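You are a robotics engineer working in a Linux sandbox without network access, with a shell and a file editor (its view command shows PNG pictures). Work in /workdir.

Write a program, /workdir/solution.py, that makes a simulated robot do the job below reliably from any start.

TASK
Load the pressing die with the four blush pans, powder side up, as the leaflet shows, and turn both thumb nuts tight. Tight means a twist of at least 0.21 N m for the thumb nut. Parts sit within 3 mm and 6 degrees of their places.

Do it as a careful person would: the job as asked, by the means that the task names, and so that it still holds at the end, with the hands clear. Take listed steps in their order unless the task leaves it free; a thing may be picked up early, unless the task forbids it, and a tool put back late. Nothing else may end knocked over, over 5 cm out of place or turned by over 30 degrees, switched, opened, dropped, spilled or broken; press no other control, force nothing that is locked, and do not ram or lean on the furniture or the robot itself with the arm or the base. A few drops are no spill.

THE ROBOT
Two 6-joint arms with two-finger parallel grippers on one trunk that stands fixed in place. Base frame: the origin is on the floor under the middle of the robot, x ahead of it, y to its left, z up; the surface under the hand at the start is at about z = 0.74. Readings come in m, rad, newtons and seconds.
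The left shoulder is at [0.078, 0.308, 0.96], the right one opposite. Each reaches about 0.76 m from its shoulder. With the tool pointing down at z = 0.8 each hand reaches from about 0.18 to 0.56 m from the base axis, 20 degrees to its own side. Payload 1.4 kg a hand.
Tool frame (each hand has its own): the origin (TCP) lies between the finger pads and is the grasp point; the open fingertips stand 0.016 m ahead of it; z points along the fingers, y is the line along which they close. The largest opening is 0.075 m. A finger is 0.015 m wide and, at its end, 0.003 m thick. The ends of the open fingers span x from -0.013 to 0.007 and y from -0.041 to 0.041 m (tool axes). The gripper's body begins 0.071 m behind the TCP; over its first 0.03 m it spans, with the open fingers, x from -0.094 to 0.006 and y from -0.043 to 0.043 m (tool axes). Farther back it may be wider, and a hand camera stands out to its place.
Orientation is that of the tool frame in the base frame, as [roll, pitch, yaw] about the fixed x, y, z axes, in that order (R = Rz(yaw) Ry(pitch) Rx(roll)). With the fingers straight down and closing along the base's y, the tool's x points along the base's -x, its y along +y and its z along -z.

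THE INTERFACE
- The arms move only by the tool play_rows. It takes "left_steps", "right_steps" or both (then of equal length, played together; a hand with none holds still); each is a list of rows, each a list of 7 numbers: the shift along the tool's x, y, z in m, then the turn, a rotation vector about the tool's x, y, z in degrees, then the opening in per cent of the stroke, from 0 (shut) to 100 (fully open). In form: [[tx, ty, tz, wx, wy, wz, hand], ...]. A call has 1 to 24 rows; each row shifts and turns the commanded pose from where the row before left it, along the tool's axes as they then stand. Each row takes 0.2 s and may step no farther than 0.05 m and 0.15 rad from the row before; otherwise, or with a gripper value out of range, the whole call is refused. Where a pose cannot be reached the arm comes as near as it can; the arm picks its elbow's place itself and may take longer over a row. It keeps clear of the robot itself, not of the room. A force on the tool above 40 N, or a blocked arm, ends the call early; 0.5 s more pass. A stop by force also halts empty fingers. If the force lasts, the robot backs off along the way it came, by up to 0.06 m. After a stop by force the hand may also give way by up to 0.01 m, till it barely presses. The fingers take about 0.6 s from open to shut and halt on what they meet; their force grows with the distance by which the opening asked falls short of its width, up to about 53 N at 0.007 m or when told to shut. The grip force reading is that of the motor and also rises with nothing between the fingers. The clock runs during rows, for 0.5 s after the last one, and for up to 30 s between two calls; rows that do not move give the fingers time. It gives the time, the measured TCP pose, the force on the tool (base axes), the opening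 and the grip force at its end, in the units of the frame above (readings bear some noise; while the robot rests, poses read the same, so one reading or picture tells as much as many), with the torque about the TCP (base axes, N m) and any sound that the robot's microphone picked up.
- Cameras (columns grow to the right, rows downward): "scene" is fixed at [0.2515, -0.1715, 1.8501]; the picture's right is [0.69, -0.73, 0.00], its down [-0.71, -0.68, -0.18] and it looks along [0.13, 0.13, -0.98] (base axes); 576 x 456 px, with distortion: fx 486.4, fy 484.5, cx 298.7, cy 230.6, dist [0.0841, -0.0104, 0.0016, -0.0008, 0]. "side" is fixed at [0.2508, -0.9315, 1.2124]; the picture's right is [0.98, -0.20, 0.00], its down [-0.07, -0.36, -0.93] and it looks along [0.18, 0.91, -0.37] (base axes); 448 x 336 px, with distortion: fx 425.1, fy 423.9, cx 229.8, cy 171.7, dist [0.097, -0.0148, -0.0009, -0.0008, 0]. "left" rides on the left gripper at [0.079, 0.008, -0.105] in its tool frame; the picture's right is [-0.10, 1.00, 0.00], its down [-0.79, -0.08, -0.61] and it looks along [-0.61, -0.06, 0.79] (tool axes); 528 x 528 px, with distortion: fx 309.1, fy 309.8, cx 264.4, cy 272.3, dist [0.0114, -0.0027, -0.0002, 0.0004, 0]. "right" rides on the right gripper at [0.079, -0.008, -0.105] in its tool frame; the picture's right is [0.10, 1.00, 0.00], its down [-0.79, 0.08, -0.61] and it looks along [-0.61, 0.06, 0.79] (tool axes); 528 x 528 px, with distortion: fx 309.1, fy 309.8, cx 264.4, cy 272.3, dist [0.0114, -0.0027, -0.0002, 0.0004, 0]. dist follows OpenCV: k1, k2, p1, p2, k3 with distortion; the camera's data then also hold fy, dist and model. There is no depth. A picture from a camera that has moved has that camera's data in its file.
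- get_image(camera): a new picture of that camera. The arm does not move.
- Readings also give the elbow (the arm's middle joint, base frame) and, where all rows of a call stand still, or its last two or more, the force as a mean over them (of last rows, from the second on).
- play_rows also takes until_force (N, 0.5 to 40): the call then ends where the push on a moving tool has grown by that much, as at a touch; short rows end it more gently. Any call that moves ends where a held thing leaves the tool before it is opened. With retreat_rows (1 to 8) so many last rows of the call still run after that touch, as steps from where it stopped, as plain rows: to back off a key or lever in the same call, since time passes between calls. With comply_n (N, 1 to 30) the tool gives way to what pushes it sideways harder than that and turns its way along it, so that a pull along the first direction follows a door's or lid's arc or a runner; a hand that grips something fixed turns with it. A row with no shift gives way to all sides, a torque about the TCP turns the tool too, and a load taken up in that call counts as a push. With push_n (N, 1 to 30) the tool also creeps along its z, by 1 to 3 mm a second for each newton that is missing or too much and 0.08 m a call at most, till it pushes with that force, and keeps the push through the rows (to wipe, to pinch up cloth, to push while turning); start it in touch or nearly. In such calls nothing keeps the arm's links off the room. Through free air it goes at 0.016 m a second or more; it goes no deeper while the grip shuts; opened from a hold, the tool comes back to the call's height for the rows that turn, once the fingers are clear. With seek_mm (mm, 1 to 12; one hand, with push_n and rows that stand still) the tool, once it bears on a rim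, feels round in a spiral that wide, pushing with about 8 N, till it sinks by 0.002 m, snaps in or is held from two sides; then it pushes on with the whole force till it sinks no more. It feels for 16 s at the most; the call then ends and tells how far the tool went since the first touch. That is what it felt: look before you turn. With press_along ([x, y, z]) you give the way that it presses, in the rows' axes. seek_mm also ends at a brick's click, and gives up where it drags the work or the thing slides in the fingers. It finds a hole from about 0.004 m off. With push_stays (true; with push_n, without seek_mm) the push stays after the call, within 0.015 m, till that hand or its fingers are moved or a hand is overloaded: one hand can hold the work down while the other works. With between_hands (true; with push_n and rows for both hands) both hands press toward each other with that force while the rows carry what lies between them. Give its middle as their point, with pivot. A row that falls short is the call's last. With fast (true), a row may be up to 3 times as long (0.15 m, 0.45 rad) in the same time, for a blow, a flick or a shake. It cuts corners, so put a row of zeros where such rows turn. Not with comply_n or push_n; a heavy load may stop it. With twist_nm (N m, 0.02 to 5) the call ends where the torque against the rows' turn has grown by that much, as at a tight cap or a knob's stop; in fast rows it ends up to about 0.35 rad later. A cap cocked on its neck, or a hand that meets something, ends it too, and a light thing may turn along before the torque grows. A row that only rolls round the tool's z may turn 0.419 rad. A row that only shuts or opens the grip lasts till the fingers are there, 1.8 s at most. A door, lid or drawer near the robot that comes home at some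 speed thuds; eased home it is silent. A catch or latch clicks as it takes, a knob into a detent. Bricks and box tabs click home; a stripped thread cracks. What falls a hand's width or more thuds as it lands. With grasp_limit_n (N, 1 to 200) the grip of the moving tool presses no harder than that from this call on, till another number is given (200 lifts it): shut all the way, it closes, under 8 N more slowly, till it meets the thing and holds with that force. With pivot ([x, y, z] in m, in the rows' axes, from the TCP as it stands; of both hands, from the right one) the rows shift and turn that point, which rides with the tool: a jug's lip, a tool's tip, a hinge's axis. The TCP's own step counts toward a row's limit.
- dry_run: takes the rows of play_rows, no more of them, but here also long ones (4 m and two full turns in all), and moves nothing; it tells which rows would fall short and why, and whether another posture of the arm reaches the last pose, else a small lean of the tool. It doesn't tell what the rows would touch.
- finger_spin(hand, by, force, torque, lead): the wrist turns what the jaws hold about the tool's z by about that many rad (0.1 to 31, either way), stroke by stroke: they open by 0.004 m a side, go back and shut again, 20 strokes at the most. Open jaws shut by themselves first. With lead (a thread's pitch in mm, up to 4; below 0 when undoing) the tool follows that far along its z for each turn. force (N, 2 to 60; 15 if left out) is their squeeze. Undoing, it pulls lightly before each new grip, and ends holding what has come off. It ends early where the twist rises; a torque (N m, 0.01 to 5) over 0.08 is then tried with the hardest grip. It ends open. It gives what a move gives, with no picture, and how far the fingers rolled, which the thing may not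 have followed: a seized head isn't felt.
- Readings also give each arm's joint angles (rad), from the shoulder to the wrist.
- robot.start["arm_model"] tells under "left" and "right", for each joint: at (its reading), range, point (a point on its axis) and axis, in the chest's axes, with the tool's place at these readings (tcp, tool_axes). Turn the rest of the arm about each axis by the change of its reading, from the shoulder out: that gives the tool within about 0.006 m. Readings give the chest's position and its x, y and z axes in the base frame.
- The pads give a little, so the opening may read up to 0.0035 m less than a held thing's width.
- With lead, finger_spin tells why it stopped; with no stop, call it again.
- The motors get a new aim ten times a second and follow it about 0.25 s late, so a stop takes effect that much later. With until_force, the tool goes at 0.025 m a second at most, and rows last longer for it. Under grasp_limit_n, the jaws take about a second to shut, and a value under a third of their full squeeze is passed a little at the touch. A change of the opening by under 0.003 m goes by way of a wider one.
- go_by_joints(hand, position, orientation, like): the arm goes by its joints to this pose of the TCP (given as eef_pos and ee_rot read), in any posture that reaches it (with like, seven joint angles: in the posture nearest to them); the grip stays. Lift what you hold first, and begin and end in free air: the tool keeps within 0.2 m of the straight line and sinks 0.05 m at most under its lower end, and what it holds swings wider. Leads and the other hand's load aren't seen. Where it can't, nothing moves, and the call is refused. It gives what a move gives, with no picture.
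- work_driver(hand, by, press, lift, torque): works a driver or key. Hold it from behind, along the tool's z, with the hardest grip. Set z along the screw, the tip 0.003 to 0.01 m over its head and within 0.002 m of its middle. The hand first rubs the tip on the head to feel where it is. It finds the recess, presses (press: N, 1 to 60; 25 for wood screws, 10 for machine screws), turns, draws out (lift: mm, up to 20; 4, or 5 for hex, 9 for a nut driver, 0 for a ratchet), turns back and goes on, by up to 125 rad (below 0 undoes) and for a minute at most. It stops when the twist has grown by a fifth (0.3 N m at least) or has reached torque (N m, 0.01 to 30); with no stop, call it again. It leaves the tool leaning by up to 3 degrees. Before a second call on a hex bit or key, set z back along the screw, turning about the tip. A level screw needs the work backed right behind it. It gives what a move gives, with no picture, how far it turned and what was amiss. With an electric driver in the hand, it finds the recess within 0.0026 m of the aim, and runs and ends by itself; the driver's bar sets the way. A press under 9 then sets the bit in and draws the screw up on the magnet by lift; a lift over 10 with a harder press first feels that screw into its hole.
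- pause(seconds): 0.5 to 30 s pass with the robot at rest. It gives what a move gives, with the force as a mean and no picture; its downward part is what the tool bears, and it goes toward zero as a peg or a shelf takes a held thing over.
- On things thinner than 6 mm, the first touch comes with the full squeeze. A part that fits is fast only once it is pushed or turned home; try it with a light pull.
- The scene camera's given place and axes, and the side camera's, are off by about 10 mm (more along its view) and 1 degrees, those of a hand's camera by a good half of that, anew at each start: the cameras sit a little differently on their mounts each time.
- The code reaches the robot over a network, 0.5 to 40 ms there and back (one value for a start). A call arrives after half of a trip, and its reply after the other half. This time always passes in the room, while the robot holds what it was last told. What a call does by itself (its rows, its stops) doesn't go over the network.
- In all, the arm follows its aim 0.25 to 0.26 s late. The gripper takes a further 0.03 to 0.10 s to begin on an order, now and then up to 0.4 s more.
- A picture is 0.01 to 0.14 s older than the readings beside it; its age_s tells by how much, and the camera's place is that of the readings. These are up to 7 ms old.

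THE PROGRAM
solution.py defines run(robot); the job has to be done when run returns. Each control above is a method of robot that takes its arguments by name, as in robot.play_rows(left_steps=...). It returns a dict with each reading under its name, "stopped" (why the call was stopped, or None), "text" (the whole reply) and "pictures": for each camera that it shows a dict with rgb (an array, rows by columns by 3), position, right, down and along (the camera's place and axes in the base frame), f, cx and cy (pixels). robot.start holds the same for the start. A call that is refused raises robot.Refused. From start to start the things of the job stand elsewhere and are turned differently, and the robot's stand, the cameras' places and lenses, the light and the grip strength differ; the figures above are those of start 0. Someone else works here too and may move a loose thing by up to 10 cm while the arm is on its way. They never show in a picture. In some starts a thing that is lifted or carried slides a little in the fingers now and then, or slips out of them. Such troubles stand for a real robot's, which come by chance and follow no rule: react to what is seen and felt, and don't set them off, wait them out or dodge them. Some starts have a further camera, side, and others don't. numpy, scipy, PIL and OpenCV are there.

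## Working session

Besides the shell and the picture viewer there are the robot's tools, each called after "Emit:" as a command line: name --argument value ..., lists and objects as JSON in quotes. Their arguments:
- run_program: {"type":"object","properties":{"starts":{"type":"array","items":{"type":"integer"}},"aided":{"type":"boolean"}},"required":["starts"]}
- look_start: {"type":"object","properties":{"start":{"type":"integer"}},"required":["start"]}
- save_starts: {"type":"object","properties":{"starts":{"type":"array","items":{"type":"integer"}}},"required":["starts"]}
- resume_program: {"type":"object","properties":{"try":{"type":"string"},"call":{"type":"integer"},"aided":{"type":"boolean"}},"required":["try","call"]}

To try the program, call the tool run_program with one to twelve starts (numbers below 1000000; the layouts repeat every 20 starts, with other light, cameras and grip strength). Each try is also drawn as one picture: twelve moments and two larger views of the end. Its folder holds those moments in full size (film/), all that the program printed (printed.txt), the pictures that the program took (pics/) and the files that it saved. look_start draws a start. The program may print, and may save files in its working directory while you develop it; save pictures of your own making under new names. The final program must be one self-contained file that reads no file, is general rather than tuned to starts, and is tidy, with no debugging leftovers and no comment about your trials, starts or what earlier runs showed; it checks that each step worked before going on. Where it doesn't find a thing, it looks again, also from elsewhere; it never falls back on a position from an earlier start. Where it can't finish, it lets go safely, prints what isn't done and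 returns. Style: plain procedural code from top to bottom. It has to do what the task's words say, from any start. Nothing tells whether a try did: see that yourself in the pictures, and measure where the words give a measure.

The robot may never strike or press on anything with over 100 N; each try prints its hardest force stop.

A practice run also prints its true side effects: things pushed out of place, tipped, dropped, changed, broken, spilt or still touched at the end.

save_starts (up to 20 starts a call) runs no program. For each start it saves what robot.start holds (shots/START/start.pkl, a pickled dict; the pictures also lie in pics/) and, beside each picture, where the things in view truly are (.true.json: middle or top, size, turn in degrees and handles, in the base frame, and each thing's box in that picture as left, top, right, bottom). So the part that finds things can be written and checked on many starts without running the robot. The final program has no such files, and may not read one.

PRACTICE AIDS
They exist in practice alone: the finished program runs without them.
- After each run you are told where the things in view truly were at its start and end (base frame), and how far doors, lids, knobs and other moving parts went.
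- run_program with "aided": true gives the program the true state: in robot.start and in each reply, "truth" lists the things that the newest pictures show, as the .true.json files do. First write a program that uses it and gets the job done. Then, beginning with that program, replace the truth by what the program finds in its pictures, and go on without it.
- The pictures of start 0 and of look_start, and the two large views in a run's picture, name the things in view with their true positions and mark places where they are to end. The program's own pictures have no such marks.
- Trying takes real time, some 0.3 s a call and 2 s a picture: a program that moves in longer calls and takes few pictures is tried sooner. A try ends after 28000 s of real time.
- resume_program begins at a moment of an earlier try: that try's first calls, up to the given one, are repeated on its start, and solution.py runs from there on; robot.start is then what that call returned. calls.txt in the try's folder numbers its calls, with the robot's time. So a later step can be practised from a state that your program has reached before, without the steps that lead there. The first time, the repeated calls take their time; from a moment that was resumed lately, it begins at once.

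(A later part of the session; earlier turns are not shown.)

```bash
cd /workdir && cat src/55_look.py src/60_grasp.py src/65_handle.py
```

```text
# ---------------------------------------------------------------- looking

# Tool poses from which a hand's camera overlooks its side of the table: x, y, z, heading, lean, opening.
OUTLOOKS = [(0.44, 0.16, 0.94, -10, 12, 0.075), (0.48, 0.3, 0.92, -35, 20, 0.04), (0.53, 0.22, 0.91, 0, 28, 0.015),
            (0.44, 0.02, 0.91, 25, 22, 0.075), (0.3, 0.14, 0.94, -10, 0, 0.015), (0.4, 0.36, 1.02, 0, 8, 0.075)]


def doubt(world, shot, body):
    """By how many pixels a body may lie off its expected place in the picture."""
    G = relative_sensitivity(world, [body], shot["camera"])
    M = inverse(place(shot["camera"])) @ place(body)
    points = apply(inverse(M), corners((-0.1, 0.1), (-0.1, 0.05), [0.22])) if body["kind"] == "board" else SURFACE[body["kind"]][::20]
    rates = pixel_rates(shot["lens"], M, points)
    return np.median(np.sqrt(np.einsum("mij,jk,mik->m", rates, G @ world["P"] @ G.T, rates)))


def find_fingers(world, shot):
    """Learn from its own fingers how a hand's camera is mounted."""
    arm = world[shot["name"]]
    if not arm["known"]:
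        shot["robot"][:] = 9.0
        arm["known"] = find_again(world, shot, [arm], enough=0.8)
        mask_robot(world, shot)
    elif arm["load"] is None:
        measure(world, shot, [arm], enough=0.7)


def look(world, name, without=()):
    """Take a picture, and learn from the board, the die and the plates in it where its camera is."""
    for again in (False, True):
        if again and name in HANDS:
            play(world, name, [], hold=2)
        shot = new_shot(world, name, world["robot"].get_image(camera=name)["pictures"][name])
        if name in HANDS:
            loosen(world, world[name], (1 + 5 * again) * np.array([0.0005] * 3 + [0.0015] * 3))
            find_fingers(world, shot)
        if not world["board"]["known"]:
            shot["placed"] = find_board(world, shot)
            break
        marks = [thing for thing in lying_about(world, without) if thing["kind"] in ("board", "die", *PLATES)]
        dd = doubt(world, shot, world["board"])  #dbg
        fit = measure if doubt(world, shot, world["board"]) < 4.5 and not again else find_again
        shot["placed"] = any(fit(world, shot, some, reaches=(7, 4, 2.5), overall=0.55) for some in [marks] + again * [marks[:2]])
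        print("look", name, "doubt %.1f" % dd, [(b["kind"][:3], None if b.get("match") is None else round(float(b["match"]), 2)) for b in marks])  #dbg
        if shot["placed"] or sum(len(visible_edges(world, shot, mark, place(mark))) for mark in marks) < 60:
            break
        print("unplaced", name, again)  #dbg
    if shot["placed"]:
        learn_grey(world, shot)
    return shot


def sharpness(world, shot, thing):
    """Pixels per metre with which the picture shows a thing; 0 if much of it is hidden."""
    T = place(thing)
    seen = in_sight(world, shot, apply(T, own_edges(shot, thing["kind"], T)[:, :3]), [thing, world["board"]])
    return shot["lens"][0] / np.linalg.norm(T[:3, 3] - place(shot["camera"])[:3, 3]) if seen.mean() > 0.85 else 0.0


def spun_toward(T, way):
    """The pose turned about its own z, so that its x points as near as it can along this way."""
    local = way @ T[:3, :3]
    return T @ pose(R=turn(UP * np.arctan2(local[1], local[0])))


def review(world, shot, thing):
    """Recognise a thing anew where it is thought to lie; it counts as missing if it isn't there."""
    before = place(thing)
    if thing["kind"] in PLATES and measure(world, shot, [thing], (6, 4, 2.5), 0.6):
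        return True
    score, T = recognise(world, shot, thing, before[:3, 3], np.arctan2(before[1, 0], before[0, 0]))
    print("review", thing["kind"], round(score, 2), None if T is None else ((T[:3, 3] * 1000).round(1), T[:3, 2].round(2)))  #dbg
    thing["known"] = score > 0.85 and score > score_needed(world, thing["kind"], T) - 0.1
    if thing["known"]:
        adopt(world, shot, thing, spun_toward(T, before[:3, 0]) if thing["kind"] in SMALL_PARTS else T, score)
    return thing["known"]


def take_stock(world, shot):
    """Note what a picture shows of the loose things: those it shows better than before, or not in their place, and missing ones."""
    if shot["placed"]:
        for thing in lying_about(world):
            if thing["kind"] in (*SMALL_PARTS, *PLATES) and thing["parent"] is None:
                sharp = sharpness(world, shot, thing)
                if sharp > 1.3 * thing["sharpness"] or sharp > 0 and likeness(world, shot, thing["kind"], place(thing), 0.002) < 0.6:
                    review(world, shot, thing)
        find_missing(world, shot, [*PLATES, "tray", *SMALL_PARTS])


def look_over(world, hand, k):
    """Look over the table from an outlook; several of them also show how this arm and its camera err."""
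    x, y, z, heading, lean, gap = OUTLOOKS[k]
    set_opening(world, hand, gap)
    T = pose([x, y * SIDE[hand], z], tool_axes(heading * DEG * SIDE[hand], lean * DEG))
    return look(world, hand) if travel(world, hand, T) else None


def viewpoint(world, hand, point, distance):
    """A free tool pose from which the hand's camera looks down on a point; None if there is none."""
    arm, out, options = world[hand], point - arm_root(hand), []
    for heading, lean, farther in itertools.product(np.arange(-90, 91, 15) * DEG, np.arange(-5, 46, 10) * DEG, (0, 0.03, 0.07, 0.12)):
        R = tool_axes(np.arctan2(out[1], out[0]) + heading, lean)
        T = pose(point - R @ apply(world["cameras"][hand]["T"], (distance + farther) * unit([0, -0.42, 1])), R)
        if readings_for(arm, T)[1] > 0.003:
            options.append((abs(heading) + 2 * abs(lean - 15 * DEG) + 15 * farther, T))
    for _, T in sorted(options, key=lambda option: option[0]):
        body = np.vstack([skin(block, 0.03) for block in arm_blocks(arm, readings_for(arm, T)[0], arm["gap"])])
        if grip_room(world, T, arm["gap"], ()) > 0.015 and between_arms(world, hand, body) > 0.03:
            return T
    return None


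def look_at(world, hand, point, without=(), distance=0.2):
    T = viewpoint(world, hand, point, distance)
    return look(world, hand, without) if T is not None and travel(world, hand, T) else None


# ---------------------------------------------------------------- choosing grasps
# A grasp is a dict: "G" is the tool's pose in the thing's own axes as it lies, and "held" once it is gripped;
# "width" is what lies between the pads, "gap" the opening on the way there.

PAD = np.array([-0.0015, 0.0, 0.011])
TIP_CORNERS = np.array([[0.0051, 0.0, 0.0166], [-0.006, 0.0, 0.0166]])
# How far down a part the fingertips reach, from its middle.
TIP_LEVEL = {"blush pan": -0.001, "brass punch": -0.001, "thrust collar": -0.0028, "thumb nut": -0.005}


def pad_at(point, R):
    return pose(np.array(point) - R @ PAD, R)


def round_grasp(kind, heading, lean, short=0.0):
    """Across a round part, this much short of its middle."""
    R = tool_axes(heading, lean)
    end = np.sign(np.cos(lean)) * (abs(np.cos(lean)) > 0.45)
    height = end * (TIP_LEVEL[kind] - np.min(end * (TIP_CORNERS - PAD) @ R[2]))
    return pad_at([-short * np.cos(heading), -short * np.sin(heading), height], R)


def round_grasps(thing):
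    """A part at arm's length gets a finer choice: also short of its middle, or askew so that it swivels as the fingers shut."""
    kind, T, grasps = thing["kind"], place(thing), []
    far = min(np.hypot(*(T[:3, 3] - arm_root(hand))[:2]) for hand in HANDS) > 0.63
    spin = inverse(T) @ spun_toward(T, np.array([0.02, 0.0, -1.0]))
    for lean in range(-180, 180, 2 if far or T[2, 2] < -0.9 else 6):
        for heading in range(0, 360, 15):
            ahead = (T @ spin)[:3, :3] @ tool_axes(heading * DEG, lean * DEG)[:, 2]
            if ahead[2] < -0.5 and (ahead[0] > 0.3 or not far):
                grasps += [{"held": spin @ round_grasp(kind, heading * DEG, lean * DEG, short), "width": 2 * HALF[kind][0], "like": (lean, short),
                            "cost": min(abs(lean - 15) / 18, 1.8) + 700 * short} for short in ((0.0, 0.002, 0.004) if far else (0.0,))]
        if kind != "blush pan" and abs(T[2, 2]) < 0.3:
            grasps += [{"held": spin @ pad_at([0, 0, 0], tool_axes(lean * DEG, 0, side * np.pi / 2)), "width": 2 * HALF[kind][2], "like": side,
                        "cost": 2.5} for side in (1, -1)]
    return [dict(grasp, G=pose(R=turn(T[2, :3] * skew * DEG)) @ grasp["held"], cost=grasp["cost"] + abs(skew) / 8,
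                 gap=grasp["width"] + 0.013 + 0.0004 * abs(skew))
            for grasp in grasps for skew in ((0, -10, 10, -20, 20) if far and abs(T[2, 2]) < 0.95 else (0,))]


def plate_grasps(thing):
    """Across the plate's width; the thin nest plate also by the web between two pockets."""
    half, thin, grasps = HALF[thing["kind"]], thing["kind"] == "nest plate", []
    for lean, heading in itertools.product(range(-24, 50, 6), (0, 180)):
        if thin and lean >= 0:
            R = tool_axes(heading * DEG, lean * DEG)
            height = 0.0003 - half[2] - np.min((TIP_CORNERS - PAD) @ R[2])
            grasps += [{"G": pad_at([0, y, height], R), "width": 0.0114, "cost": abs(lean - 21) / 30 + 20 * abs(y)} for y in (-0.042, 0.0, 0.042)]
        for y, bank, z in itertools.product(np.arange(-4, 5) * 0.019, (-27, -21, -15, -8, 0, 8, 15, 21, 27), (0.001, 0.0035, 0.006)):
            if z < half[2]:
                grasps.append({"G": pad_at([0, y, z], tool_axes((heading + 90) * DEG, lean * DEG, bank * DEG)),
                               "width": 2 * (half[0] * np.cos(bank * DEG) + half[2] * abs(np.sin(bank * DEG))),
                               "cost": 2 * thin + abs(lean - 21) / 30 + 25 * abs(y) + abs(bank) / 25 + 100 * z})
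    return [dict(grasp, held=grasp["G"], gap=grasp["width"] + 0.013, like=k) for k, grasp in enumerate(grasps)]


def hover(T, share=1.0):
    return shifted(T, share * (0.025 * UP - 0.022 * T[:3, 2]))


def grip_room(world, T, gap, without, berth=0.007):
    """How much room the open gripper has at a pose; its housing has to keep a wider berth than its fingers."""
    points = gripper_points(round(gap, 3))
    tips = points[:, 2] > -0.02
    return min(room(world, apply(T, points[tips]), without), room(world, apply(T, points[~tips]), without) - berth)


def strain(arm, poses, margin=0.0):
    """Cost of how near these poses come to the end of the arm's range; None if one comes nearer than the margin."""
    least = 1.0
    for T in poses:
        q, spare = readings_for(arm, T)
        least = min(least, spare)
        if least < margin:
            return None
    return 0.008 / (0.004 + max(least, 0)) - 300 * min(least, 0) + 0.15 * abs(q[5])


def turns_of(kind):
    return [pose(R=turn(UP * yaw)) for yaw in np.arange(0, 360, 10 if kind in SMALL_PARTS else 180) * DEG]


def way_in(world, hand, thing, G, width, seat, margin):
    """Cost and pose of the thing for the best way to put it on its seat as it is held; None if there is none."""
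    drop = POST_TOP + BOARD_TOP + 0.015 - seat[2, 3] if SHAPES[thing["kind"]][0]["holes"] else 0.025
    ways = []
    for spin in turns_of(thing["kind"]) if G[2, 2] < -0.6 and -0.73 + 30 * margin < G[2, 0] < 0.1 else ():
        cost = strain(world[hand], [shifted(seat @ spin @ G, UP * drop), seat @ spin @ G], margin)
        if cost is not None:
            eye = apply(inverse(place(world["die"])) @ seat @ spin @ G, world["cameras"][hand]["T"][:3, 3])
            rim = apply(inverse(place(world["die"])) @ seat, SHAPES[thing["kind"]][0]["rim"][:, :3])
            hidden = np.any([hidden_by(post, rim, eye, 0.001) for post in SHAPES["die"][3:]], 0)
            ways.append((cost + 3 * hidden.mean(), seat @ spin))
    beneath = [other for other in world["things"] if other is thing or other["kind"] == "die" or other["parent"] is world["die"] and other["kind"] in PLATES]
    best = None
    for cost, T in sorted(ways, key=lambda way: way[0]):
        if best is None or cost < best[0]:
            free = grip_room(world, T @ G, width + 0.004, beneath)
            lift, gap = (0.0, width - 0.004) if thing["kind"] == "guide plate" else (0.004, width + 0.004)
            if free > margin - 0.001 and grip_room(world, shifted(T @ G, lift * UP), gap, [thing]) > margin:
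                cost += 250 * max(0.005 - free, 0)
                best = (cost, T) if best is None or cost < best[0] else best
    return best


def open_places(world, thing):
    """Level, empty places where a thing can be put down to be gripped anew."""
    size = HALF[thing["kind"]][0]
    found = []
    for x, y, _ in apply(place(world["board"]), corners(np.arange(-0.25, 0.03, 0.02), np.arange(-0.28, 0.29, 0.02), [0])):
        around = np.array([x, y]) + corners((-1, 0, 1), (-1, 0, 1), [0])[:, :2] * (size + 0.025)
        ground = ground_height(world, around, [thing])
        if np.ptp(ground) < 0.002 and ground[0] < BOARD_TOP + 0.003:
            free = room(world, np.column_stack([around, ground + 0.005]), [thing], floor=False)
            found.append((np.hypot(x - 0.36, y) - 3 * free + (free < 0.005), np.array([x, y, ground[0]])))
    places = []
    for _, point in sorted(found, key=lambda entry: entry[0]):
        if all(np.linalg.norm(point - other) > 0.07 for other in places):
            places.append(point)
    return places[:7]


def way_down(world, hand, thing, G, width, places):
    """Cost and pose of the thing for the best way to put it down, upright if that can be; None if there is none."""
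    kind, arm = thing["kind"], world[hand]
    facing = inverse(spun_toward(pose(), np.cross(G[:3, 1], UP) + 1e-3 * G[:3, 2]))
    attitudes = [(0, 0, 3)]
    if kind in SMALL_PARTS:
        attitudes += [(0, side * tilt, 3 + tilt / 12) for tilt in (10, 20) for side in (1, -1)]
        attitudes += [(0, 90, 7), (0, -90, 7)] + [(90, 0, 7), (-90, 0, 7)] * (kind != "blush pan") + [(0, 180, 16)]
    for roll, pitch, price in attitudes:
        R = turn(np.array([roll, pitch, 0]) * DEG) @ facing[:3, :3]
        if R[2] @ G[:3, 2] > -0.55:
            continue
        ways = []
        for (rank, point), yaw in itertools.product(enumerate(places), np.arange(0, 360, 30) * DEG):
            out = point - arm_root(hand)
            T = pose(point - UP * (SURFACE[kind] @ R[2]).min(), turn(UP * (yaw + np.arctan2(out[1], out[0]))) @ R)
            cost = strain(arm, [T @ G, hover(T @ G)]) if np.hypot(*out[:2]) < 0.53 else None
            if cost is not None:
                ways.append((price + cost + 0.2 * rank + (price == 7) * (1 + unit(out[:2]) @ T[:2, 2]), T))
        for cost, T in sorted(ways, key=lambda way: way[0])[:12]:
            if grip_room(world, T @ G, width + 0.012, [thing], 0.004) > 0.0005 and room(world, apply(T, SURFACE[kind]), [thing], False) > 0.008:
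                return cost, at_rest(world, thing, T)
    return None


def neighbours(world, hand, P, gap, others):
    """How far other parts are from the gripper on its way to the pose P, or from its camera's line of sight."""
    sight = np.linspace(apply(hover(P, 0.4), world["cameras"][hand]["T"][:3, 3]), apply(P, PAD), 20)[:15]
    points = np.vstack([apply(hover(P, share), gripper_points(round(gap, 3))) for share in (0, 0.5)] + [sight - 0.004 * UP])
    points = points[points[:, 2] < P[2, 3] + 0.04]
    return np.array([outside(SHAPES[other["kind"]][0], apply(inverse(place(other)), points)).min() for other in others])


def plan_grasp(world, thing, seat):
    """The cheapest grasp that puts the thing on its seat, if it has one, or else brings it to a free place; None if there is none.

    The grasp also names the small parts that are "in the way" and have to go first."""
    T, options, known, places = place(thing), [], {}, None
    others = [other for other in lying_about(world, [thing]) if other["kind"] in SMALL_PARTS and other["parent"] is None
              and apart(T, place(other))[0] < 0.22]
    for grasp, hand in itertools.product(round_grasps(thing) if thing["kind"] in SMALL_PARTS else plate_grasps(thing), HANDS):
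        P = T @ grasp["G"]
        cost = strain(world[hand], [P, hover(P)], -0.0045) if P[2, 2] < -0.5 and joints_for(hand, P)[1] > -0.03 else None
        if cost is not None:
            tried = sum(h == hand and apart(P, F)[0] < 0.01 and apart(P, F)[1] < 0.3 for h, F in world["failed grasps"])
            options.append((grasp["cost"] + cost + 2 * abs(P[2, 1]) + tried + 0.5 * (hand != world["working"]), hand, grasp))
    best = (np.inf, None)
    for direct, (cost, hand, grasp) in itertools.product((True, False)[seat is None:], sorted(options, key=lambda option: option[0])):
        like, P, gap = (direct, hand, grasp["like"]), T @ grasp["G"], grasp["gap"]
        if cost + known.get(like, 0.2 if direct else 3.2) >= best[0]:
            continue
        if min(grip_room(world, P, gap, [thing] + others, 0.004) + 0.0005, grip_room(world, hover(P, 0.5), gap, [thing] + others) - 0.002) < 0:
            continue
        near = neighbours(world, hand, P, gap, others)
        free = min([*near, room(world, apply(P, gripper_points(round(gap, 3))), [thing] + others, False)])
        cost += 300 * np.clip(0.007 - free, 0, 0.007) + 3 * np.sum(near < 0.001) - 500 * min(grip_room(world, P, gap, [thing] + others), 0)
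        if like not in known:
            if direct:
                way = way_in(world, hand, thing, grasp["held"], grasp["width"], seat_pose(world, seat), 0.0005)
            else:
                places = open_places(world, thing) if places is None else places
                way = way_down(world, hand, thing, grasp["held"], grasp["width"], places)
            known[like] = np.inf if way is None else way[0]
        if cost + known[like] < best[0]:
            best = (cost + known[like], {**grasp, "hand": hand, "in the way": [other for other, d in zip(others, near) if d < 0.001]})
            best[1]["cost"] = best[0]  #dbg
    return best[1]


# ---------------------------------------------------------------- picking up and letting go

SQUEEZE = {"blush pan": 30.0}
SLIDE = {kind: np.array([0.001] * 3 + ([0.03, 0.03, 0.0] if kind in SMALL_PARTS else [0.015, 0.04, 0.015])) for kind in SHAPES}


def other_hand(hand):
    return HANDS[hand == "left"]


def work_with(world, hand):
    world["working"] = hand
    return park(world, other_hand(hand))


def holding(world, hand):
    arm = world[hand]
    if arm["load"] is not None and arm["gap"] < 0.6 * arm["width"]:
        lose(world, hand)
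    return arm["load"] is not None


def lose(world, hand):
    """The hand's load is gone, nobody knows where."""
    arm = world[hand]
    print("The", arm["load"]["kind"], "slipped from the fingers.")
    attach(world, arm["load"], None)
    world["failed grasps"].append((hand, arm["gripped"]))
    arm["load"]["known"], arm["load"] = False, None


def approach(world, thing, seat):
    """Bring a hand over a thing, following it if it lies elsewhere; gives the grasp, or None."""
    grasp = plan_grasp(world, thing, seat)
    for _ in range(4):
        if grasp is None or grasp["in the way"]:
            return grasp
        hand, before = grasp["hand"], place(thing)
        print("pick", thing["kind"], hand, before[:3, 3].round(3), hl(before @ grasp["G"]), "cost %.1f" % grasp["cost"])  #dbg
        work_with(world, hand)
        set_opening(world, hand, max(grasp["gap"], 0.045) if thing["kind"] in SMALL_PARTS else grasp["gap"])
        if not travel(world, hand, hover(before @ grasp["G"])):
            world["failed grasps"].append((hand, before @ grasp["G"]))
            return None
        shot = look(world, hand, [thing])
        there = review(world, shot, thing)
        take_stock(world, shot)
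        if not there:
            return None
        if apart(before, place(thing))[0] < 0.003 and apart(before, place(thing))[1] < 0.06:
            return grasp
        grasp = plan_grasp(world, thing, seat)
        if grasp is not None and grasp["hand"] == hand and np.less(apart(world[hand]["T"], hover(place(thing) @ grasp["G"])), (0.01, 0.2)).all():
            return grasp
    return None


def pick_up(world, thing, grasp):
    """Grip a thing from its hover and lift it a little; False if the hand doesn't hold it then."""
    hand = grasp["hand"]
    arm = world[hand]
    set_opening(world, hand, grasp["gap"])
    float_to(world, hand, hover(place(thing) @ grasp["G"], 0.4))
    shot = look(world, hand, [thing])
    if not measure(world, shot, [thing], (5, 3), 0.45):
        world["failed grasps"].append((hand, place(thing) @ grasp["G"]))
        review(world, shot, thing)
        return False
    T = place(thing) @ grasp["G"]
    glide(world, hand, T, 0.005, hold=3 * (readings_for(arm, T)[1] < 0.003))
    settle(world, hand, T)
    open_to(world, hand, 0.0, grasp_limit_n=SQUEEZE.get(thing["kind"], 200.0))
    print("gripped gap %.1f of %.1f" % (arm["gap"] * 1000, grasp["width"] * 1000), "off", ((arm["T"] - T)[:3, 3] * 1000).round(1), arm["force"])  #dbg
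    if not -0.006 < arm["gap"] - grasp["width"] < 0.004:
        world["failed grasps"].append((hand, T))
        open_to(world, hand, grasp["gap"])
        float_to(world, hand, hover(T))
        review(world, look(world, hand, [thing]), thing)
        return False
    attach(world, thing, arm)
    thing["T"] = shifted(thing["T"], [0, -apply(thing["T"] @ grasp["G"], PAD)[1], 0]) @ grasp["G"] @ inverse(grasp["held"])
    loosen(world, thing, 0.5 * SLIDE[thing["kind"]])
    arm.update(load=thing, width=grasp["width"], gripped=T)
    glide(world, hand, shifted(T, 0.012 * UP), 0.004)
    float_to(world, hand, hover(T))
    return see_load(world, hand)


def see_load(world, hand):
    """Measure how the load lies in the fingers, where it may have slid; False if it is gone."""
    load = world[hand]["load"]
    if not holding(world, hand):
        return False
    before = load["T"]  #dbg
    shot, slide_by, slot = look(world, hand), SLIDE[load["kind"]], load["slot"]
    off, share = misfit(world, shot, load, place(load), slide_by)
    if share > 0.5 and off < 3:
        loosen(world, load, slide_by * np.clip(0.5 * off - 0.3, 0.1, 1))
        measure(world, shot, [load], enough=0.4)
    else:
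        P, along_pads = world["P"], adjoint(inverse(load["T"]) @ pose(PAD)) * [0.001, 0, 0.001, 0, 0.06, 0]
        for size in (1.5, 4, 8):
            world["P"] = P.copy()
            world["P"][slot, slot] += np.diag(slide_by ** 2) + size ** 2 * along_pads @ along_pads.T
            if find_again(world, shot, [load], enough=max(0.5, min(share, 0.7) - 0.05)):
                break
        else:
            world["P"] = P
    print(" load off %.1f share %.2f" % (off, share), load["match"], mm(twist_of(load["T"] @ inverse(before))), "gap %.1f" % (world[hand]["gap"] * 1000))  #dbg
    return holding(world, hand)


def let_go(world, hand, more=0.012):
    arm = world[hand]
    if arm["load"] is not None:
        attach(world, arm["load"], None)
        arm["load"] = None
    open_to(world, hand, arm["gap"] + more, grasp_limit_n=200.0)
```

```bash
cd /workdir && cat src/70_insert.py src/75_nuts.py src/80_run.py
```

```text
# ---------------------------------------------------------------- seating a part
# A seat is a dict: the kind of part, its pose "T" in the die's axes, and the "thing" that sits there, if any.
# "entry" is how far above the seat the part meets the rim that guides it, "release" how far above it the fingers open.

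STACK = [("nest plate", (0.0,), 0.025, 0.0677, 0.0005), ("blush pan", POCKETS, 0.027, 0.006, 0.0027),
         ("guide plate", (0.0,), 0.035, 0.0617, 0.0), ("brass punch", POCKETS, 0.045, 0.01, 0.0005),
         ("pressure bar", (0.0,), 0.064, 0.0317, 0.0), ("thrust collar", POSTS, 0.075, 0.0197, 0.0005),
         ("thumb nut", POSTS, 0.0885, 0.0102, 0.0072)]


def new_seats():
    return [{"kind": kind, "T": pose([0, y, z]), "entry": entry, "release": release, "thing": None, "twist": 0.0}
            for kind, ys, z, entry, release in STACK for y in ys[::-1]]


def seat_pose(world, seat):
    return place(world["die"]) @ seat["T"]


def tool_over(world, hand, seat, lift):
    """The tool pose that holds the load this far above its seat."""
    return shifted(seat_pose(world, seat), lift * UP) @ inverse(world[hand]["load"]["T"])


def off_seat(world, thing, seat):
    """How far a thing lies from its seat, in the die's axes, and its tilt."""
    T = inverse(place(world["die"])) @ place(thing)
    return T[:3, 3] - seat["T"][:3, 3], np.arccos(np.clip(T[2, 2], -1, 1))


def pressing(arm):
    """How far the tool's aim lies below it."""
    return arm["read"][2, 3] - arm["aim"][2, 3]


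def rub(world, hand, T, radius, yaw):
    """Aim the tool at T by way of small circles, and of turns to and fro about the upright, pressing now more and now less."""
    path = []
    for k in range(1, 24):
        size = min(k / 14, (23 - k) / 4, 1)
        step = size * np.array([radius * np.cos(k), radius * np.sin(k), 0.0012 * (1 + np.sin(1.7 * k))])
        path.append(readings_for(world[hand], pose(T[:3, 3] + step, turn(UP * size * yaw * np.sin(0.62 * k)) @ T[:3, :3]))[0])
    play(world, hand, path)


def line_up(world, hand, seat):
    """Hold the load just over the rim that guides it; False if it is lost, or can't be brought there."""
    for _ in range(4):
        if not holding(world, hand):
            return False
        T = tool_over(world, hand, seat, seat["entry"] + 0.004)
        if readings_for(world[hand], T)[1] < -0.005 or apart(world[hand]["T"], T)[1] > 0.3:
            return False
        float_to(world, hand, T, 0.003)
        if not see_load(world, hand):
            return False
        miss, tilt = off_seat(world, world[hand]["load"], seat)
        print(" line", mm(miss), round(tilt, 2))  #dbg
        if np.hypot(*miss[:2]) < 0.001 and tilt < 0.05:
            break
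    return np.hypot(*miss[:2]) < 0.004 and tilt < 0.12


def lower(world, hand, seat):
    """Lower the load onto its seat, rubbing it in where it bears on a rim; False if it won't go."""
    arm, entry = world[hand], seat["entry"]
    for attempt in range(3 if seat["kind"] in SMALL_PARTS else 7):
        if not line_up(world, hand, seat):
            return False
        height, stuck = entry, 0
        for _ in range(30):
            depth = 0.003 if stuck else 0.004 if height > entry - 0.005 else 0.007
            T = tool_over(world, hand, seat, max(min(height, entry + 0.001) - depth, seat["release"] - 0.0015))
            if stuck:
                rub(world, hand, T, 0.001 + 0.001 * stuck, 0.008 * stuck * (seat["kind"] in PLATES))
            else:
                glide(world, hand, T, 0.002)
            stuck = stuck + 1 if pressing(arm) > 0.0022 else 0
            if (stuck or not holding(world, hand)) and not see_load(world, hand):
                return False
            *aside, height = off_seat(world, arm["load"], seat)[0]
            print(" low", attempt, stuck, mm([*aside, height]), "lag", mm((arm["read"] - arm["aim"])[:3, 3]), arm["force"].round())  #dbg
            if height < seat["release"] + (np.clip(entry - seat["release"] - 0.006, 0.002, 0.005) if stuck else 0.0007):
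                return True
            if stuck > 3 or stuck and height > entry - 0.002 and np.hypot(*aside) > 0.0015 + 0.0005 * attempt:
                break
    return False


def withdraw(world, hand):
    T = world[hand]["T"]
    glide(world, hand, shifted(T, 0.012 * UP), 0.004)
    float_to(world, hand, hover(T))


def check_seat(world, shot, thing, seat):
    """Whether the picture shows the thing properly on its seat; then it is noted there."""
    T = seat_pose(world, seat)
    off, share = misfit(world, shot, thing, T, SLIDE[thing["kind"]])
    off *= np.linalg.norm(T[:3, 3] - place(shot["camera"])[:3, 3]) / shot["lens"][0]
    print("seated?", thing["kind"], mm(off), round(share, 2), round(likeness(world, shot, thing["kind"], T, 0.001), 2))  #dbg
    if shot["placed"] and share > 0.55 and off < 0.0016:
        set_body(world, thing, T, [0.0004] * 3 + [0.003] * 3, world["die"])
        seat["thing"] = thing
    return seat["thing"] is thing


def insert(world, hand, seat):
    """Put the hand's load on its seat, and see that it sits there."""
    thing = world[hand]["load"]
    if not (travel(world, hand, tool_over(world, hand, seat, seat["entry"] + 0.014)) and see_load(world, hand) and lower(world, hand, seat)):
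        return
    let_go(world, hand, 0.008)
    withdraw(world, hand)
    if not check_seat(world, look(world, hand, [thing]), thing, seat):
        shot = look_at(world, hand, place(thing)[:3, 3], [thing])
        if shot is not None and not check_seat(world, shot, thing, seat):
            loosen(world, thing, 4 * SLIDE[thing["kind"]])
            thing["known"] = find_again(world, shot, [thing], enough=0.6)


def put_down(world, hand):
    """Put the load down in a free place, or else back where it lay, to be gripped anew."""
    arm = world[hand]
    thing = arm["load"]
    if room(world, apply(place(thing), SURFACE[thing["kind"]])) < 0.003:
        glide(world, hand, shifted(arm["T"], UP * np.clip(BOARD_TOP + POST_TOP + 0.015 - place(thing)[2, 3], 0.01, 0.08)), 0.004)
    way = way_down(world, hand, thing, inverse(thing["T"]), arm["width"], open_places(world, thing)) if holding(world, hand) else None
    for goal in ([] if way is None else [way[1]]) + [arm["gripped"] @ thing["T"]]:
        if holding(world, hand) and travel(world, hand, hover(goal @ inverse(thing["T"]))) and see_load(world, hand):
            goal = max(goal, at_rest(world, thing, goal), key=lambda T: T[2, 3])
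            T = goal @ inverse(thing["T"])
            print("put down", goal[:3, 3], goal[:3, 2], hl(T))  #dbg
            if apart(arm["T"], T)[1] < 0.2:
                glide(world, hand, shifted(T, 0.004 * UP), 0.005)
                settle(world, hand, shifted(T, 0.0005 * UP), 0.001, 2)
                let_go(world, hand)
                withdraw(world, hand)
                review(world, look(world, hand, [thing]), thing)


# ---------------------------------------------------------------- the thumb nuts

PITCH, NUT_GAP, NEARLY_HOME = 0.00125, 0.041, 0.0018
SNUG, TIGHT = 0.17, 0.36


def sweep_of(world, hand, nut, T, G, margin):
    """The widest range of turns about a post (first and last, clockwise) through which the hand can hold the grasp G on a nut at T."""
    best, first = (0.0, 0.0), None
    for yaw in np.arange(180, -181, -6) * DEG:
        P = T @ pose(R=turn(UP * yaw)) @ G
        if strain(world[hand], [P, shifted(P, 0.02 * UP)], margin) is None or grip_room(world, P, NUT_GAP, [nut]) < 0.003:
            first = None
        else:
            first = yaw if first is None else first
            best = max(best, (first, yaw), key=lambda ends: ends[0] - ends[1])
    excess = max(best[0] - best[1] - 140 * DEG, 0) / 2
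    return best[0] - excess, best[1] + excess


def swing(world, hand, T, G, first, last, step=0.14, **options):
    """Take the tool round the post from one turn to another, ending gently."""
    yaws = np.linspace(first, last, int(abs(last - first) / step) + 2)
    yaws = [*yaws[1:-1], 0.3 * yaws[-2] + 0.7 * last, last]
    return play(world, hand, [readings_for(world[hand], T @ pose(R=turn(UP * yaw)) @ G)[0] for yaw in yaws], **options)


def yaw_of(T, near):
    return near + wrap(np.arctan2(T[1, 0], T[0, 0]) - near)


def twist_on(world, hand, T):
    """The twist with which the hand turns the nut at T home."""
    arm = world[hand]
    return world["reply"][hand + "_wrist_torque"][2] + np.cross(arm["T"][:3, 3] - T[:3, 3], arm["force"])[2]


def post_frame(world, seat, lift):
    return pose(seat_pose(world, seat)[:3, 3] + lift * UP)


def see_nut(world, hand, nut, seat):
    """Measure how far above its seat the nut is; False if the pictures don't show it square on its post."""
    for spread in (0.001, 0.002):
        set_body(world, nut, post_frame(world, seat, seat["lift"]), [0.0002, 0.0002, spread, 0.003, 0.003, 0], world["die"])
        shot = look(world, hand, [world["pressure bar"]] * (seat["lift"] < NEARLY_HOME - 0.0003))
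        if shot["placed"] and measure(world, shot, [nut], (6, 4, 2.5), 0.5):
            seat["lift"] = float(off_seat(world, nut, seat)[0][2])
            print(" nut", round(nut["match"], 2), mm(seat["lift"]))  #dbg
            return True
    print("no nut", nut["match"])  #dbg
    return False


def start_nut(world, hand, seat):
    """Set the held nut on its post, and run it down till it is nearly home."""
    nut = world[hand]["load"]
    spin = inverse(spun_toward(pose(), np.cross(nut["T"][1, :3], UP)))
    first, last = sweep_of(world, hand, nut, post_frame(world, seat, 0.005), spin @ inverse(nut["T"]), 0.0)
    if first > last:
        seat["T"][:3, :3] = place(world["die"])[:3, :3].T @ turn(UP * first) @ spin[:3, :3]
    if not (travel(world, hand, tool_over(world, hand, seat, seat["entry"] + 0.014)) and see_load(world, hand) and lower(world, hand, seat)):
        return
    seat["lift"] = float(off_seat(world, nut, seat)[0][2])
    if first > last:
        swing(world, hand, post_frame(world, seat, seat["lift"] - 0.002), spin @ inverse(nut["T"]), first, last, twist_nm=0.25)
    let_go(world, hand)
    withdraw(world, hand)
    seat["thing"] = nut
    if not (see_nut(world, hand, nut, seat) and run_down(world, seat)):
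        attach(world, nut, None)
        nut["known"], seat["thing"] = False, None


def straddle(world, seat):
    """Bring the open fingers of the hand that can turn it best round a nut; gives the hand, its grasp and its sweep, or None."""
    T, options = post_frame(world, seat, seat["lift"]), []
    for hand, lean in itertools.product(HANDS, np.arange(12, 49, 6) * DEG):
        G = round_grasp("thumb nut", 0.0, lean)
        first, last = sweep_of(world, hand, seat["thing"], T, G, 0.005)
        options.append((first - last - lean + 0.3 * (hand == world["working"]), hand, G, first, last))
    _, hand, G, first, last = max(options, key=lambda option: option[0])
    print("straddle", hand, hl(G), first / DEG, last / DEG)  #dbg
    P = T @ pose(R=turn(UP * first)) @ G
    set_opening(world, hand, NUT_GAP)
    if first - last < 0.3 or not work_with(world, hand) or not travel(world, hand, hover(P)):
        return None
    look(world, hand)
    float_to(world, hand, post_frame(world, seat, seat["lift"]) @ pose(R=turn(UP * first)) @ G)
    return hand, G, first, last


def run_down(world, seat):
    """Turn a nut, with a light grip, till it is nearly home; False if it isn't seen to go down its thread."""
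    hold = straddle(world, seat)
    if hold is None:
        return False
    hand, G, first, last = hold
    for _ in range(60):
        if not see_nut(world, hand, seat["thing"], seat) and seat["lift"] > 0.006 or seat["lift"] < NEARLY_HOME + 0.0002:
            break
        T, end = post_frame(world, seat, seat["lift"]), max(last, first - 2 * np.pi * (seat["lift"] - NEARLY_HOME) / PITCH)
        open_to(world, hand, 0.0, grasp_limit_n=20.0)
        if swing(world, hand, shifted(T, -0.001 * UP), G, first, end, twist_nm=0.25):
            # It binds: turn it back with the hand.
            glide(world, hand, T @ pose(R=turn(UP * first)) @ G, 0.02)
            open_to(world, hand, NUT_GAP)
        else:
            seat["lift"] -= float(PITCH * (first - end) / (2 * np.pi))
            open_to(world, hand, NUT_GAP)
            swing(world, hand, T, G, end, first, hold=1)
        allow_for_lag(world[hand])
    withdraw(world, hand)
    return seat["lift"] < 0.004


def tighten(world, seat, twist, back_off=0.0):
    """Turn a nut on in small steps till it holds against this twist, then back by an angle; notes the twist that it holds."""
    hold = straddle(world, seat)
    if hold is None:
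        return
    hand, G, first, last = hold
    seat["twist"] = 0.0
    for _ in range(int(18 / (first - last)) + 1):
        see_nut(world, hand, seat["thing"], seat)
        T, yaw, felt, free = post_frame(world, seat, seat["lift"]), first, 0.0, twist <= SNUG
        open_to(world, hand, 0.0, grasp_limit_n=200.0)
        while yaw > last + 0.01 and seat["twist"] < twist:
            if free and yaw < first and felt < 0.11:
                free = not swing(world, hand, T, G, yaw, last, 0.06, twist_nm=0.25)
                yaw = last if free else yaw_of(world[hand]["T"] @ inverse(G), yaw)
            else:
                step = 0.04 if felt > 0.11 or yaw == first else 0.1
                swing(world, hand, T, G, yaw, yaw - step)
                yaw, free = yaw - step, free and felt < 0.11
            felt, before = twist_on(world, hand, T), felt
            seat["twist"] = min(felt, before)
            print(" t %.2f" % felt)  #dbg
        if seat["twist"] >= twist:
            break
        open_to(world, hand, NUT_GAP)
        swing(world, hand, T, G, yaw, first, hold=1)
    print("tightened", round(seat["twist"], 2), mm(seat["lift"]))  #dbg
    while seat["twist"] >= twist and back_off > 0.01:
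        if yaw > first - 0.01:
            open_to(world, hand, NUT_GAP)
            swing(world, hand, T, G, first, last)
            open_to(world, hand, 0.0)
            yaw = last
        step = min(back_off, first - yaw)
        swing(world, hand, T, G, yaw, yaw + step)
        yaw, back_off = yaw + step, back_off - step
        seat["twist"] *= back_off > 0.01
    open_to(world, hand, NUT_GAP)
    withdraw(world, hand)


# ---------------------------------------------------------------- the job

def loose_parts(world, kind):
    return [thing for thing in lying_about(world) if thing["kind"] == kind and thing["parent"] is None]


def open_seats(world, kind):
    return [seat for seat in world["seats"] if seat["kind"] == kind and seat["thing"] is None]


def nearer_hand(point):
    return HANDS[int(point[1] < 0)]


def look_again(world, thing):
    """Look at a thing from nearby."""
    hand = nearer_hand(place(thing)[:3, 3])
    work_with(world, hand)
    shot = look_at(world, hand, place(thing)[:3, 3], [thing])
    if shot is not None and shot["placed"]:
        review(world, shot, thing)
        take_stock(world, shot)


def search(world, kind):
    """Look for a missing part: where it was last, then from above, on the die and all over the table."""
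    thing = next(thing for thing in world["things"] if thing["kind"] == kind and not thing["known"])
    last, die = np.append(place(thing)[:2, 3], BOARD_TOP), apply(place(world["die"]), [0, 0, 0.03])
    hands = (nearer_hand(last), other_hand(nearer_hand(last)))
    views = [(hands[0], last), ("scene", None), (hands[0], die), (hands[1], die)] + [(hand, k) for hand in hands[::-1] for k in range(len(OUTLOOKS))]
    print("search", kind, last)  #dbg
    for name, where in views:
        if name == "scene":
            shot = look(world, name) if all(park(world, hand) for hand in HANDS) else None
        else:
            work_with(world, name)
            shot = look_over(world, name, where) if np.ndim(where) == 0 else look_at(world, name, where, distance=0.27)
        if shot is not None:
            for seat in open_seats(world, kind) if name in HANDS and kind != "thumb nut" else ():
                if likeness(world, shot, kind, seat_pose(world, seat), 0.001) > 0.7 and check_seat(world, shot, thing, seat):
                    return True
            take_stock(world, shot)
            if loose_parts(world, kind):
                return True
    return False


def bring(world, seat):
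    """One attempt to fetch a part of the seat's kind and seat it, to put it where it can be gripped better, or to clear the way to it."""
    thing = min(loose_parts(world, seat["kind"]), key=lambda thing: thing.get("beyond reach", 0) - place(thing)[1, 3])
    for _ in range(4):
        grasp = approach(world, thing, seat if thing["kind"] == seat["kind"] else None)
        if grasp is None or not grasp["in the way"]:
            break
        thing = grasp["in the way"][0]
        print("in the way", thing["kind"])  #dbg
    if grasp is None or grasp["in the way"]:
        if thing["known"]:
            thing["beyond reach"] = thing.get("beyond reach", 0) + 1
            look_again(world, thing)
        return
    hand = grasp["hand"]
    if pick_up(world, thing, grasp) and thing["kind"] == seat["kind"]:
        way = way_in(world, hand, thing, inverse(thing["T"]), world[hand]["width"], seat_pose(world, seat), -0.002)
        if way is not None:
            seat["T"] = inverse(place(world["die"])) @ way[1]
            if seat["kind"] == "thumb nut":
                start_nut(world, hand, seat)
            else:
                insert(world, hand, seat)
    for _ in range(3):
        if holding(world, hand):
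            put_down(world, hand)


def fill(world, kind):
    """Fill the seats of one kind; False if that can't be done."""
    for _ in range(10 + 4 * len(open_seats(world, kind))):
        if not open_seats(world, kind) or any(world[hand]["load"] is not None for hand in HANDS):
            break
        if loose_parts(world, kind):
            bring(world, open_seats(world, kind)[0])
        elif not search(world, kind):
            break
    return not open_seats(world, kind)


def clamp(world):
    """Tighten the nuts in turn. The first one to bear levers the bar's other end up, so it is eased till the second bears too."""
    near, far = world["seats"][-2:]
    tighten(world, far, SNUG, back_off=110 * DEG)
    tighten(world, near, SNUG)
    for seat in (far, near, far):
        tighten(world, seat, TIGHT)
    for seat in (near, far):
        if seat["twist"] < TIGHT:
            tighten(world, seat, TIGHT)


def load_die(world):
    for kind, *_ in STACK:
        if not fill(world, kind):
            return
    clamp(world)


def finish(world):
    """Put down what is still held, take the hands away and tell what isn't done."""
    for hand in HANDS:
        if holding(world, hand):
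            put_down(world, hand)
    for hand in sorted(HANDS, key=lambda hand: hand != world["working"]):
        park(world, hand)
    undone = [f"{len(open_seats(world, kind))} x {kind} not in place" for kind, *_ in STACK if open_seats(world, kind)]
    undone += ["a thumb nut isn't tight" for seat in world["seats"][-2:] if seat["thing"] is not None and seat["twist"] < 0.25]
    print("Not done: " + "; ".join(undone) if undone else "The die is loaded; the nuts held %.2f and %.2f N m." % tuple(seat["twist"] for seat in world["seats"][-2:]))


def run(robot):
    world = new_world(robot)
    world["seats"] = new_seats()
    for hand in HANDS:
        park(world, hand)
    take_stock(world, look(world, "scene"))
    for hand in HANDS[::-1]:
        work_with(world, hand)
        for k in range(len(OUTLOOKS)):
            shot = look_over(world, hand, k)
            if shot is not None:
                take_stock(world, shot)
    if world["die"]["known"]:
        load_die(world)
    finish(world)
```

```bash
cd /workdir && cat dev.py ev.py exp/dbg.py exp/log.py tmp/t_far.py tmp/t_g.py tmp/ed.py show.py resume.sh; ls runs | tail -20
```

```text
import time,glob,pickle,sys,os,json
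from scipy.optimize import least_squares
for _f in sorted(glob.glob('/workdir/src/*.py')): exec(compile(open(_f).read(),_f,'exec'))
np.set_printoptions(precision=4,suppress=True,linewidth=200)
def load_log(run):
    return pickle.load(open(f'/workdir/runs/{run}/log.pkl','rb'))
def shots_of(run):
    log,notes=load_log(run);out=[];last=None
    for i,(n,k,rep) in enumerate(log):
        if 'clock' in rep: last=rep
        for c,p in rep['pictures'].items():
            p=dict(p);p['rgb']=cv2.imdecode(p['rgb'],1);out.append(dict(i=i,cam=c,pic=p,rep=last,truth=rep.get('truth')))
    return out
def start_of(i): return pickle.load(open(f'/workdir/shots/{i}/start.pkl','rb'))
def truth_of(i):
    th={}
    for f in glob.glob(f'/workdir/shots/{i}/pics/*.true.json'):
        for t in json.load(open(f))['things']: th[(t['name'],tuple(t['centre']))]=t
    return list(th.values())
def save(n,rgb,sc=1):
    if sc!=1: rgb=cv2.resize(rgb,None,fx=sc,fy=sc,interpolation=cv2.INTER_CUBIC if sc>1 else cv2.INTER_AREA)
    cv2.imwrite(f'/workdir/tmp/{n}.png',np.ascontiguousarray(rgb[...,::-1]) if rgb.ndim==3 else rgb)
def grid(ims,cols):
    H=max(i.shape[0] for i in ims);W=max(i.shape[1] for i in ims)
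    M=np.zeros(((len(ims)+cols-1)//cols*H,cols*W,3),np.uint8)
    for k,i in enumerate(ims): M[k//cols*H:k//cols*H+i.shape[0],k%cols*W:k%cols*W+i.shape[1]]=i
    return M
def rd(rep,h): return pose(rep[h+'_eef_pos'],Rotation.from_euler('xyz',rep[h+'_ee_rot']).as_matrix())

class Fake:
    def __init__(s,st): s.start=st
def overlay(world,shot,sc=2,things=None,mask=True):
    im=cv2.resize(shot['rgb'].astype('u1'),None,fx=sc,fy=sc,interpolation=cv2.INTER_CUBIC);C=place(shot['camera'])
    if mask:
        cs,_=cv2.findContours(cv2.resize((shot['robot']<8).astype('u1'),None,fx=sc,fy=sc),cv2.RETR_LIST,cv2.CHAIN_APPROX_SIMPLE);cv2.drawContours(im,cs,-1,(255,0,255),1)
    for b in things or world['things']+([world[shot['name']]] if shot['name'] in HANDS else []):
        if not b['known'] and b['kind']!='arm': continue
        rows=visible_edges(world,shot,b,place(b))
        col={'blush pan':(0,0,255),'thumb nut':(255,255,0),'thrust collar':(255,0,0)}.get(b['kind'],(0,255,0))
        for u in project(shot['lens'],apply(inverse(C)@place(b),rows[:,:3])): cv2.circle(im,tuple(np.round(((u+.5)*sc-.5)*16).astype(int)),8,col,-1,cv2.LINE_AA,4)
    return im
Y0={0:-.06,4:-.06,6:-.01,8:-.01,11:-.01,17:-.01,2:.09,9:.09,10:.09,16:.09,5:.14,15:.14}
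def to_truth(world,i): return pose([.55,Y0.get(i%20,.04),.752])@inverse(place(world['board']))
def compare(world,i,tr=None,lim=.006):
    A=to_truth(world,i);tr=tr or truth_of(i);out=[]
    for b in world['things'][2:]:
        c=[t for t in tr if t['name']==b['kind']]
        if not b['known']: out.append('MISSING '+b['kind']);continue
        if not c: continue
        T=A@place(b);t=min(c,key=lambda t:np.linalg.norm(t['centre']-T[:3,3]));e=T[:3,3]-t['centre'];tilt=np.arccos(np.clip(T[2,2],-1,1))/DEG
        if np.linalg.norm(e)>lim or abs(tilt-t.get('tilt',0))>10: out.append('%s %s err %s tilt %d/%d'%(b['kind'],t['centre'],(e*1000).round(1),tilt,t.get('tilt',0)))
    return out
exec(open('/workdir/exp/dbg.py').read())
_LOGS={}
def moment(run,i):
    if run not in _LOGS: _LOGS[run]=load_log(run)
    log,snaps=_LOGS[run]
    i-=log[0][1].get('offset',0)
    while i not in snaps: i-=1
    w=pickle.loads(snaps[i]);(c,p),=log[i][2]['pictures'].items();p=dict(p,rgb=cv2.imdecode(p['rgb'],1));return w,new_shot(w,c,p)
# ev.py RUN [from] [to] [extra keep regex]: notable events only, capped
import sys,re
run=sys.argv[1];a=int(sys.argv[2]) if len(sys.argv)>2 else 28;b=int(sys.argv[3]) if len(sys.argv)>3 else 10**6;keep=sys.argv[4] if len(sys.argv)>4 else None
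out=[];last=None
for l in open(f'/workdir/runs/{run}/out.txt'):
    m=re.match(r'\[(\d+)\] (.*)',l)
    if not m: out.append(l.strip()[:150]);continue
    n,t=int(m[1]),m[2];w=t.split()
    if not a<=n<=b: continue
    if not(keep and re.match(keep,t)):
        if w[0] in('look','line','nut','t','straddle') or t.endswith('False') and w[0]=='unplaced': continue
        if w[0]=='load' and float(w[2])<5 and float(w[4])>.5: continue
        if w[0]=='low' and w[2]!='4': continue
        if w[0]=='review' and float(w[3])>.95: continue
        if w[0]=='gripped' and -4<float(w[2])-float(w[4])<2: continue
        if w[0]=='seated?' and float(w[3])<1.6 and float(w[4])>.55: out.append('ok');continue
        if w[0]=='pick' and float(w[-1])<3: out.append('%d %s'%(n,w[1][:2]+w[2][:2]));continue
    t=re.sub(r'blush |brass |thrust |thumb |pressure | plate| lag.*|stopped in row |\(|\)|array|,| hand: the','',t);t=re.sub(r'(\.\d{3})\d+',r'\1',t);t=re.sub(r'\b0\.','.',t).replace('left','L').replace('right','R').replace('. ',' ')[:64]
    key=re.sub(r'[\d.-]','',t)
    if key==last and w[0]=='stopped': continue
    last=key;out.append('%d %s'%(n,t))
s='; '.join(out);print(run,s if len(s)<2600 else s[:1700]+' ..... '+s[-900:])
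np.set_printoptions(precision=4,suppress=True,linewidth=200)
WEB=1
def hl(T):
    y=T[:3,1];hd=np.arctan2(-y[0],y[1]);R=turn([-np.arcsin(y[2]),0,0])@turn(-UP*hd)@T[:3,:3];return 'h%d l%d b%d'%(round(hd/DEG),round(np.arctan2(R[0,2],-R[2,2])/DEG),round(np.arcsin(y[2])/DEG))
def mm(v): return (np.asarray(v)*1000).round(1)

import pickle, traceback, os, time
class Logged:
    def __init__(s, r):
        s._r = r; s.start = r.start; s.Refused = r.Refused; s.log = [('start', {'offset': globals().get('OFFSET', 0)}, s._slim(r.start))]; s.snaps = {}
    def _slim(s, rep):
        out = dict(rep)
        out['pictures'] = {c: {k: (cv2.imencode('.png', v)[1] if k == 'rgb' else v) for k, v in p.items()} for c, p in (rep.get('pictures') or {}).items()}
        return out
    def snap(s):
        if _W and s.log[-1][0] == 'get_image': s.snaps[len(s.log) - 1] = pickle.dumps(dict(_W[0], robot=None))
    def __getattr__(s, n):
        f = getattr(s._r, n)
        def g(**k):
            s.snap(); rep = f(**k); s.log.append((n, k, s._slim(rep)))
            for l in rep['text'].split('\n'):
                if 'sound' in l or 'heard' in l: print('SOUND', l)
            return rep
        return g
_LOG = [None]; _W = []
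_run = run; _print = print; _TXT = []; _new_world = new_world
def new_world(robot):
    _W.append(_new_world(robot)); return _W[0]
def print(*a, **k):
    _TXT.append('[%d] ' % (len(_LOG[0].log) - 1 + globals().get('OFFSET', 0)) + ' '.join(' '.join(str(x) for x in a).split()).replace('[ ', '['))
def run(robot):
    r = Logged(robot); _LOG[0] = r
    try:
        _run(r)
    except Exception:
        _TXT.append(traceback.format_exc())
    finally:
        r.snap(); open('out.txt', 'w').write('\n'.join(_TXT) + '\n'); _print('\n'.join(_TXT[-1:])[-300:], 'cpu %d' % time.process_time())
        pickle.dump((r.log, r.snaps), open('log.pkl', 'wb'))
exec(open('/workdir/dev.py').read())
w,sh=moment('025_start46',116);th=loose_parts(w,'blush pan')[0];T=place(th)
others=[o for o in lying_about(w) if o['kind'] in SMALL_PARTS]
for l in (44,46,48,50,52):
    P=pose(T[:3,3])@round_grasp('blush pan',3*DEG,l*DEG)
    print(l,mm(readings_for(w['right'],P)[1]),mm(readings_for(w['right'],hover(P))[1]),mm(grip_room(w,P,.045,others,0)),mm(room(w,apply(P,skin(housing_blocks(.045)[3],.01)),others)))
for run in ('025_start42','025_start45','025_start46','025_start47','022_start44','019_start30','019_start41','019_start49'):
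    w,_=moment(run,116);print(run,[(mm(w[h]['errors'][[3,12,14]])) for h in HANDS],mm(place(w['board'])[:2,3]))
exec(open('/workdir/dev.py').read())
for a in sys.argv[1:]:
    run,i,kind=a.split(':');w,sh=moment(run,int(i))
    kind=[k for k in SHAPES if k.endswith(kind) or k.startswith(kind)][0];seat=open_seats(w,kind)[0]
    for th in loose_parts(w,kind):
        t=time.time();g=plan_grasp(w,th,seat);T=place(th)
        if g is None: print(a,T[:3,3],None);continue
        way=way_in(w,g['hand'],th,g['held'],g['width'],seat_pose(w,seat),0.0005)
        print(a,T[:2,3].round(3),T[:3,2].round(1),g['hand'],hl(T@g['G']),mm(apply(g['held'],PAD)),'c%.1f'%g['cost'],'spare',mm(readings_for(w[g['hand']],T@g['G'])[1]),[o['kind'] for o in g['in the way']],None if way is None else hl(way[1]@g['held']),'%.1fs'%(time.time()-t))
def sub(f,a,b):
    import glob
    f=glob.glob('/workdir/src/'+f+'*.py')[0] if '/' not in f else f
    s=open(f).read(); assert s.count(a)==1,(f,s.count(a),a); open(f,'w').write(s.replace(a,b,1))
def func(f,name,text):
    import glob,re
    f=glob.glob('/workdir/src/'+f+'*.py')[0]
    s=open(f).read(); m=re.search(r'^def '+name+r'\(.*?(?=^\S|\Z)',s,re.S|re.M)
    m=re.search(r'^def '+name+r'\([^\n]*\n(?:(?:[ \t][^\n]*)?\n)*',s,re.M); assert m,name
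    open(f,'w').write(s[:m.start()]+(text.strip('\n')+'\n\n\n' if text.strip() else '')+s[m.end():])
# show.py run mode idx... ; mode: f full, t top half, c centre crop x2, z centre x4; add r for raw
exec(open('/workdir/dev.py').read())
run,mode=sys.argv[1:3];ims=[]
for a in sys.argv[3:]:
    i,*at=map(int,a.split(','));w,sh=moment(run,i);sc=4 if 'z' in mode else 2 if 'c' in mode else 1
    im=overlay(w,sh,sc,mask=False) if 'r' not in mode else cv2.resize(sh['rgb'].astype('u1'),None,fx=sc,fy=sc,interpolation=cv2.INTER_CUBIC)
    if sc>1:
        u,v=np.array(at)*sc if at else (project(sh['lens'],apply(inverse(sh['camera']['T']),[.005,0,.018]))*sc).astype(int);im=im[max(v-180,0):v+180,max(u-220,0):u+220]
    elif 't' in mode and sh['name']!='scene': im=im[:350]
    if sh['name']!='scene': im=im[::-1,::-1]
    im=np.ascontiguousarray(im);cv2.putText(im,str(i),(3,14),0,.5,(0,255,255));ims.append(im)
save('a',grid(ims,min(3,len(ims))))
#!/bin/bash
# resume.sh RUN CALL [extra exp file]
cd /workdir; python3 - $1 $2 <<'P'
import pickle,sys,base64,zlib
log,snaps=pickle.load(open(f'runs/{sys.argv[1]}/log.pkl','rb'));off=log[0][1].get('offset',0)
open('tmp/snap.py','w').write("import pickle,zlib,base64\nOFFSET=%s\nSNAP=%r\n"%(sys.argv[2],base64.b64encode(zlib.compress(snaps[int(sys.argv[2])-off]))))
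P
./build.sh tmp/snap.py ${3:-exp/resume.py}
014_start10
015_start10
016_start10
017_start10
018_start10
019_start30
019_start41
019_start44
019_start49
020_start44
021_start41
022_start42
022_start44
022_start47
023_start42
024_start42
025_start42
025_start45
025_start46
025_start47
```

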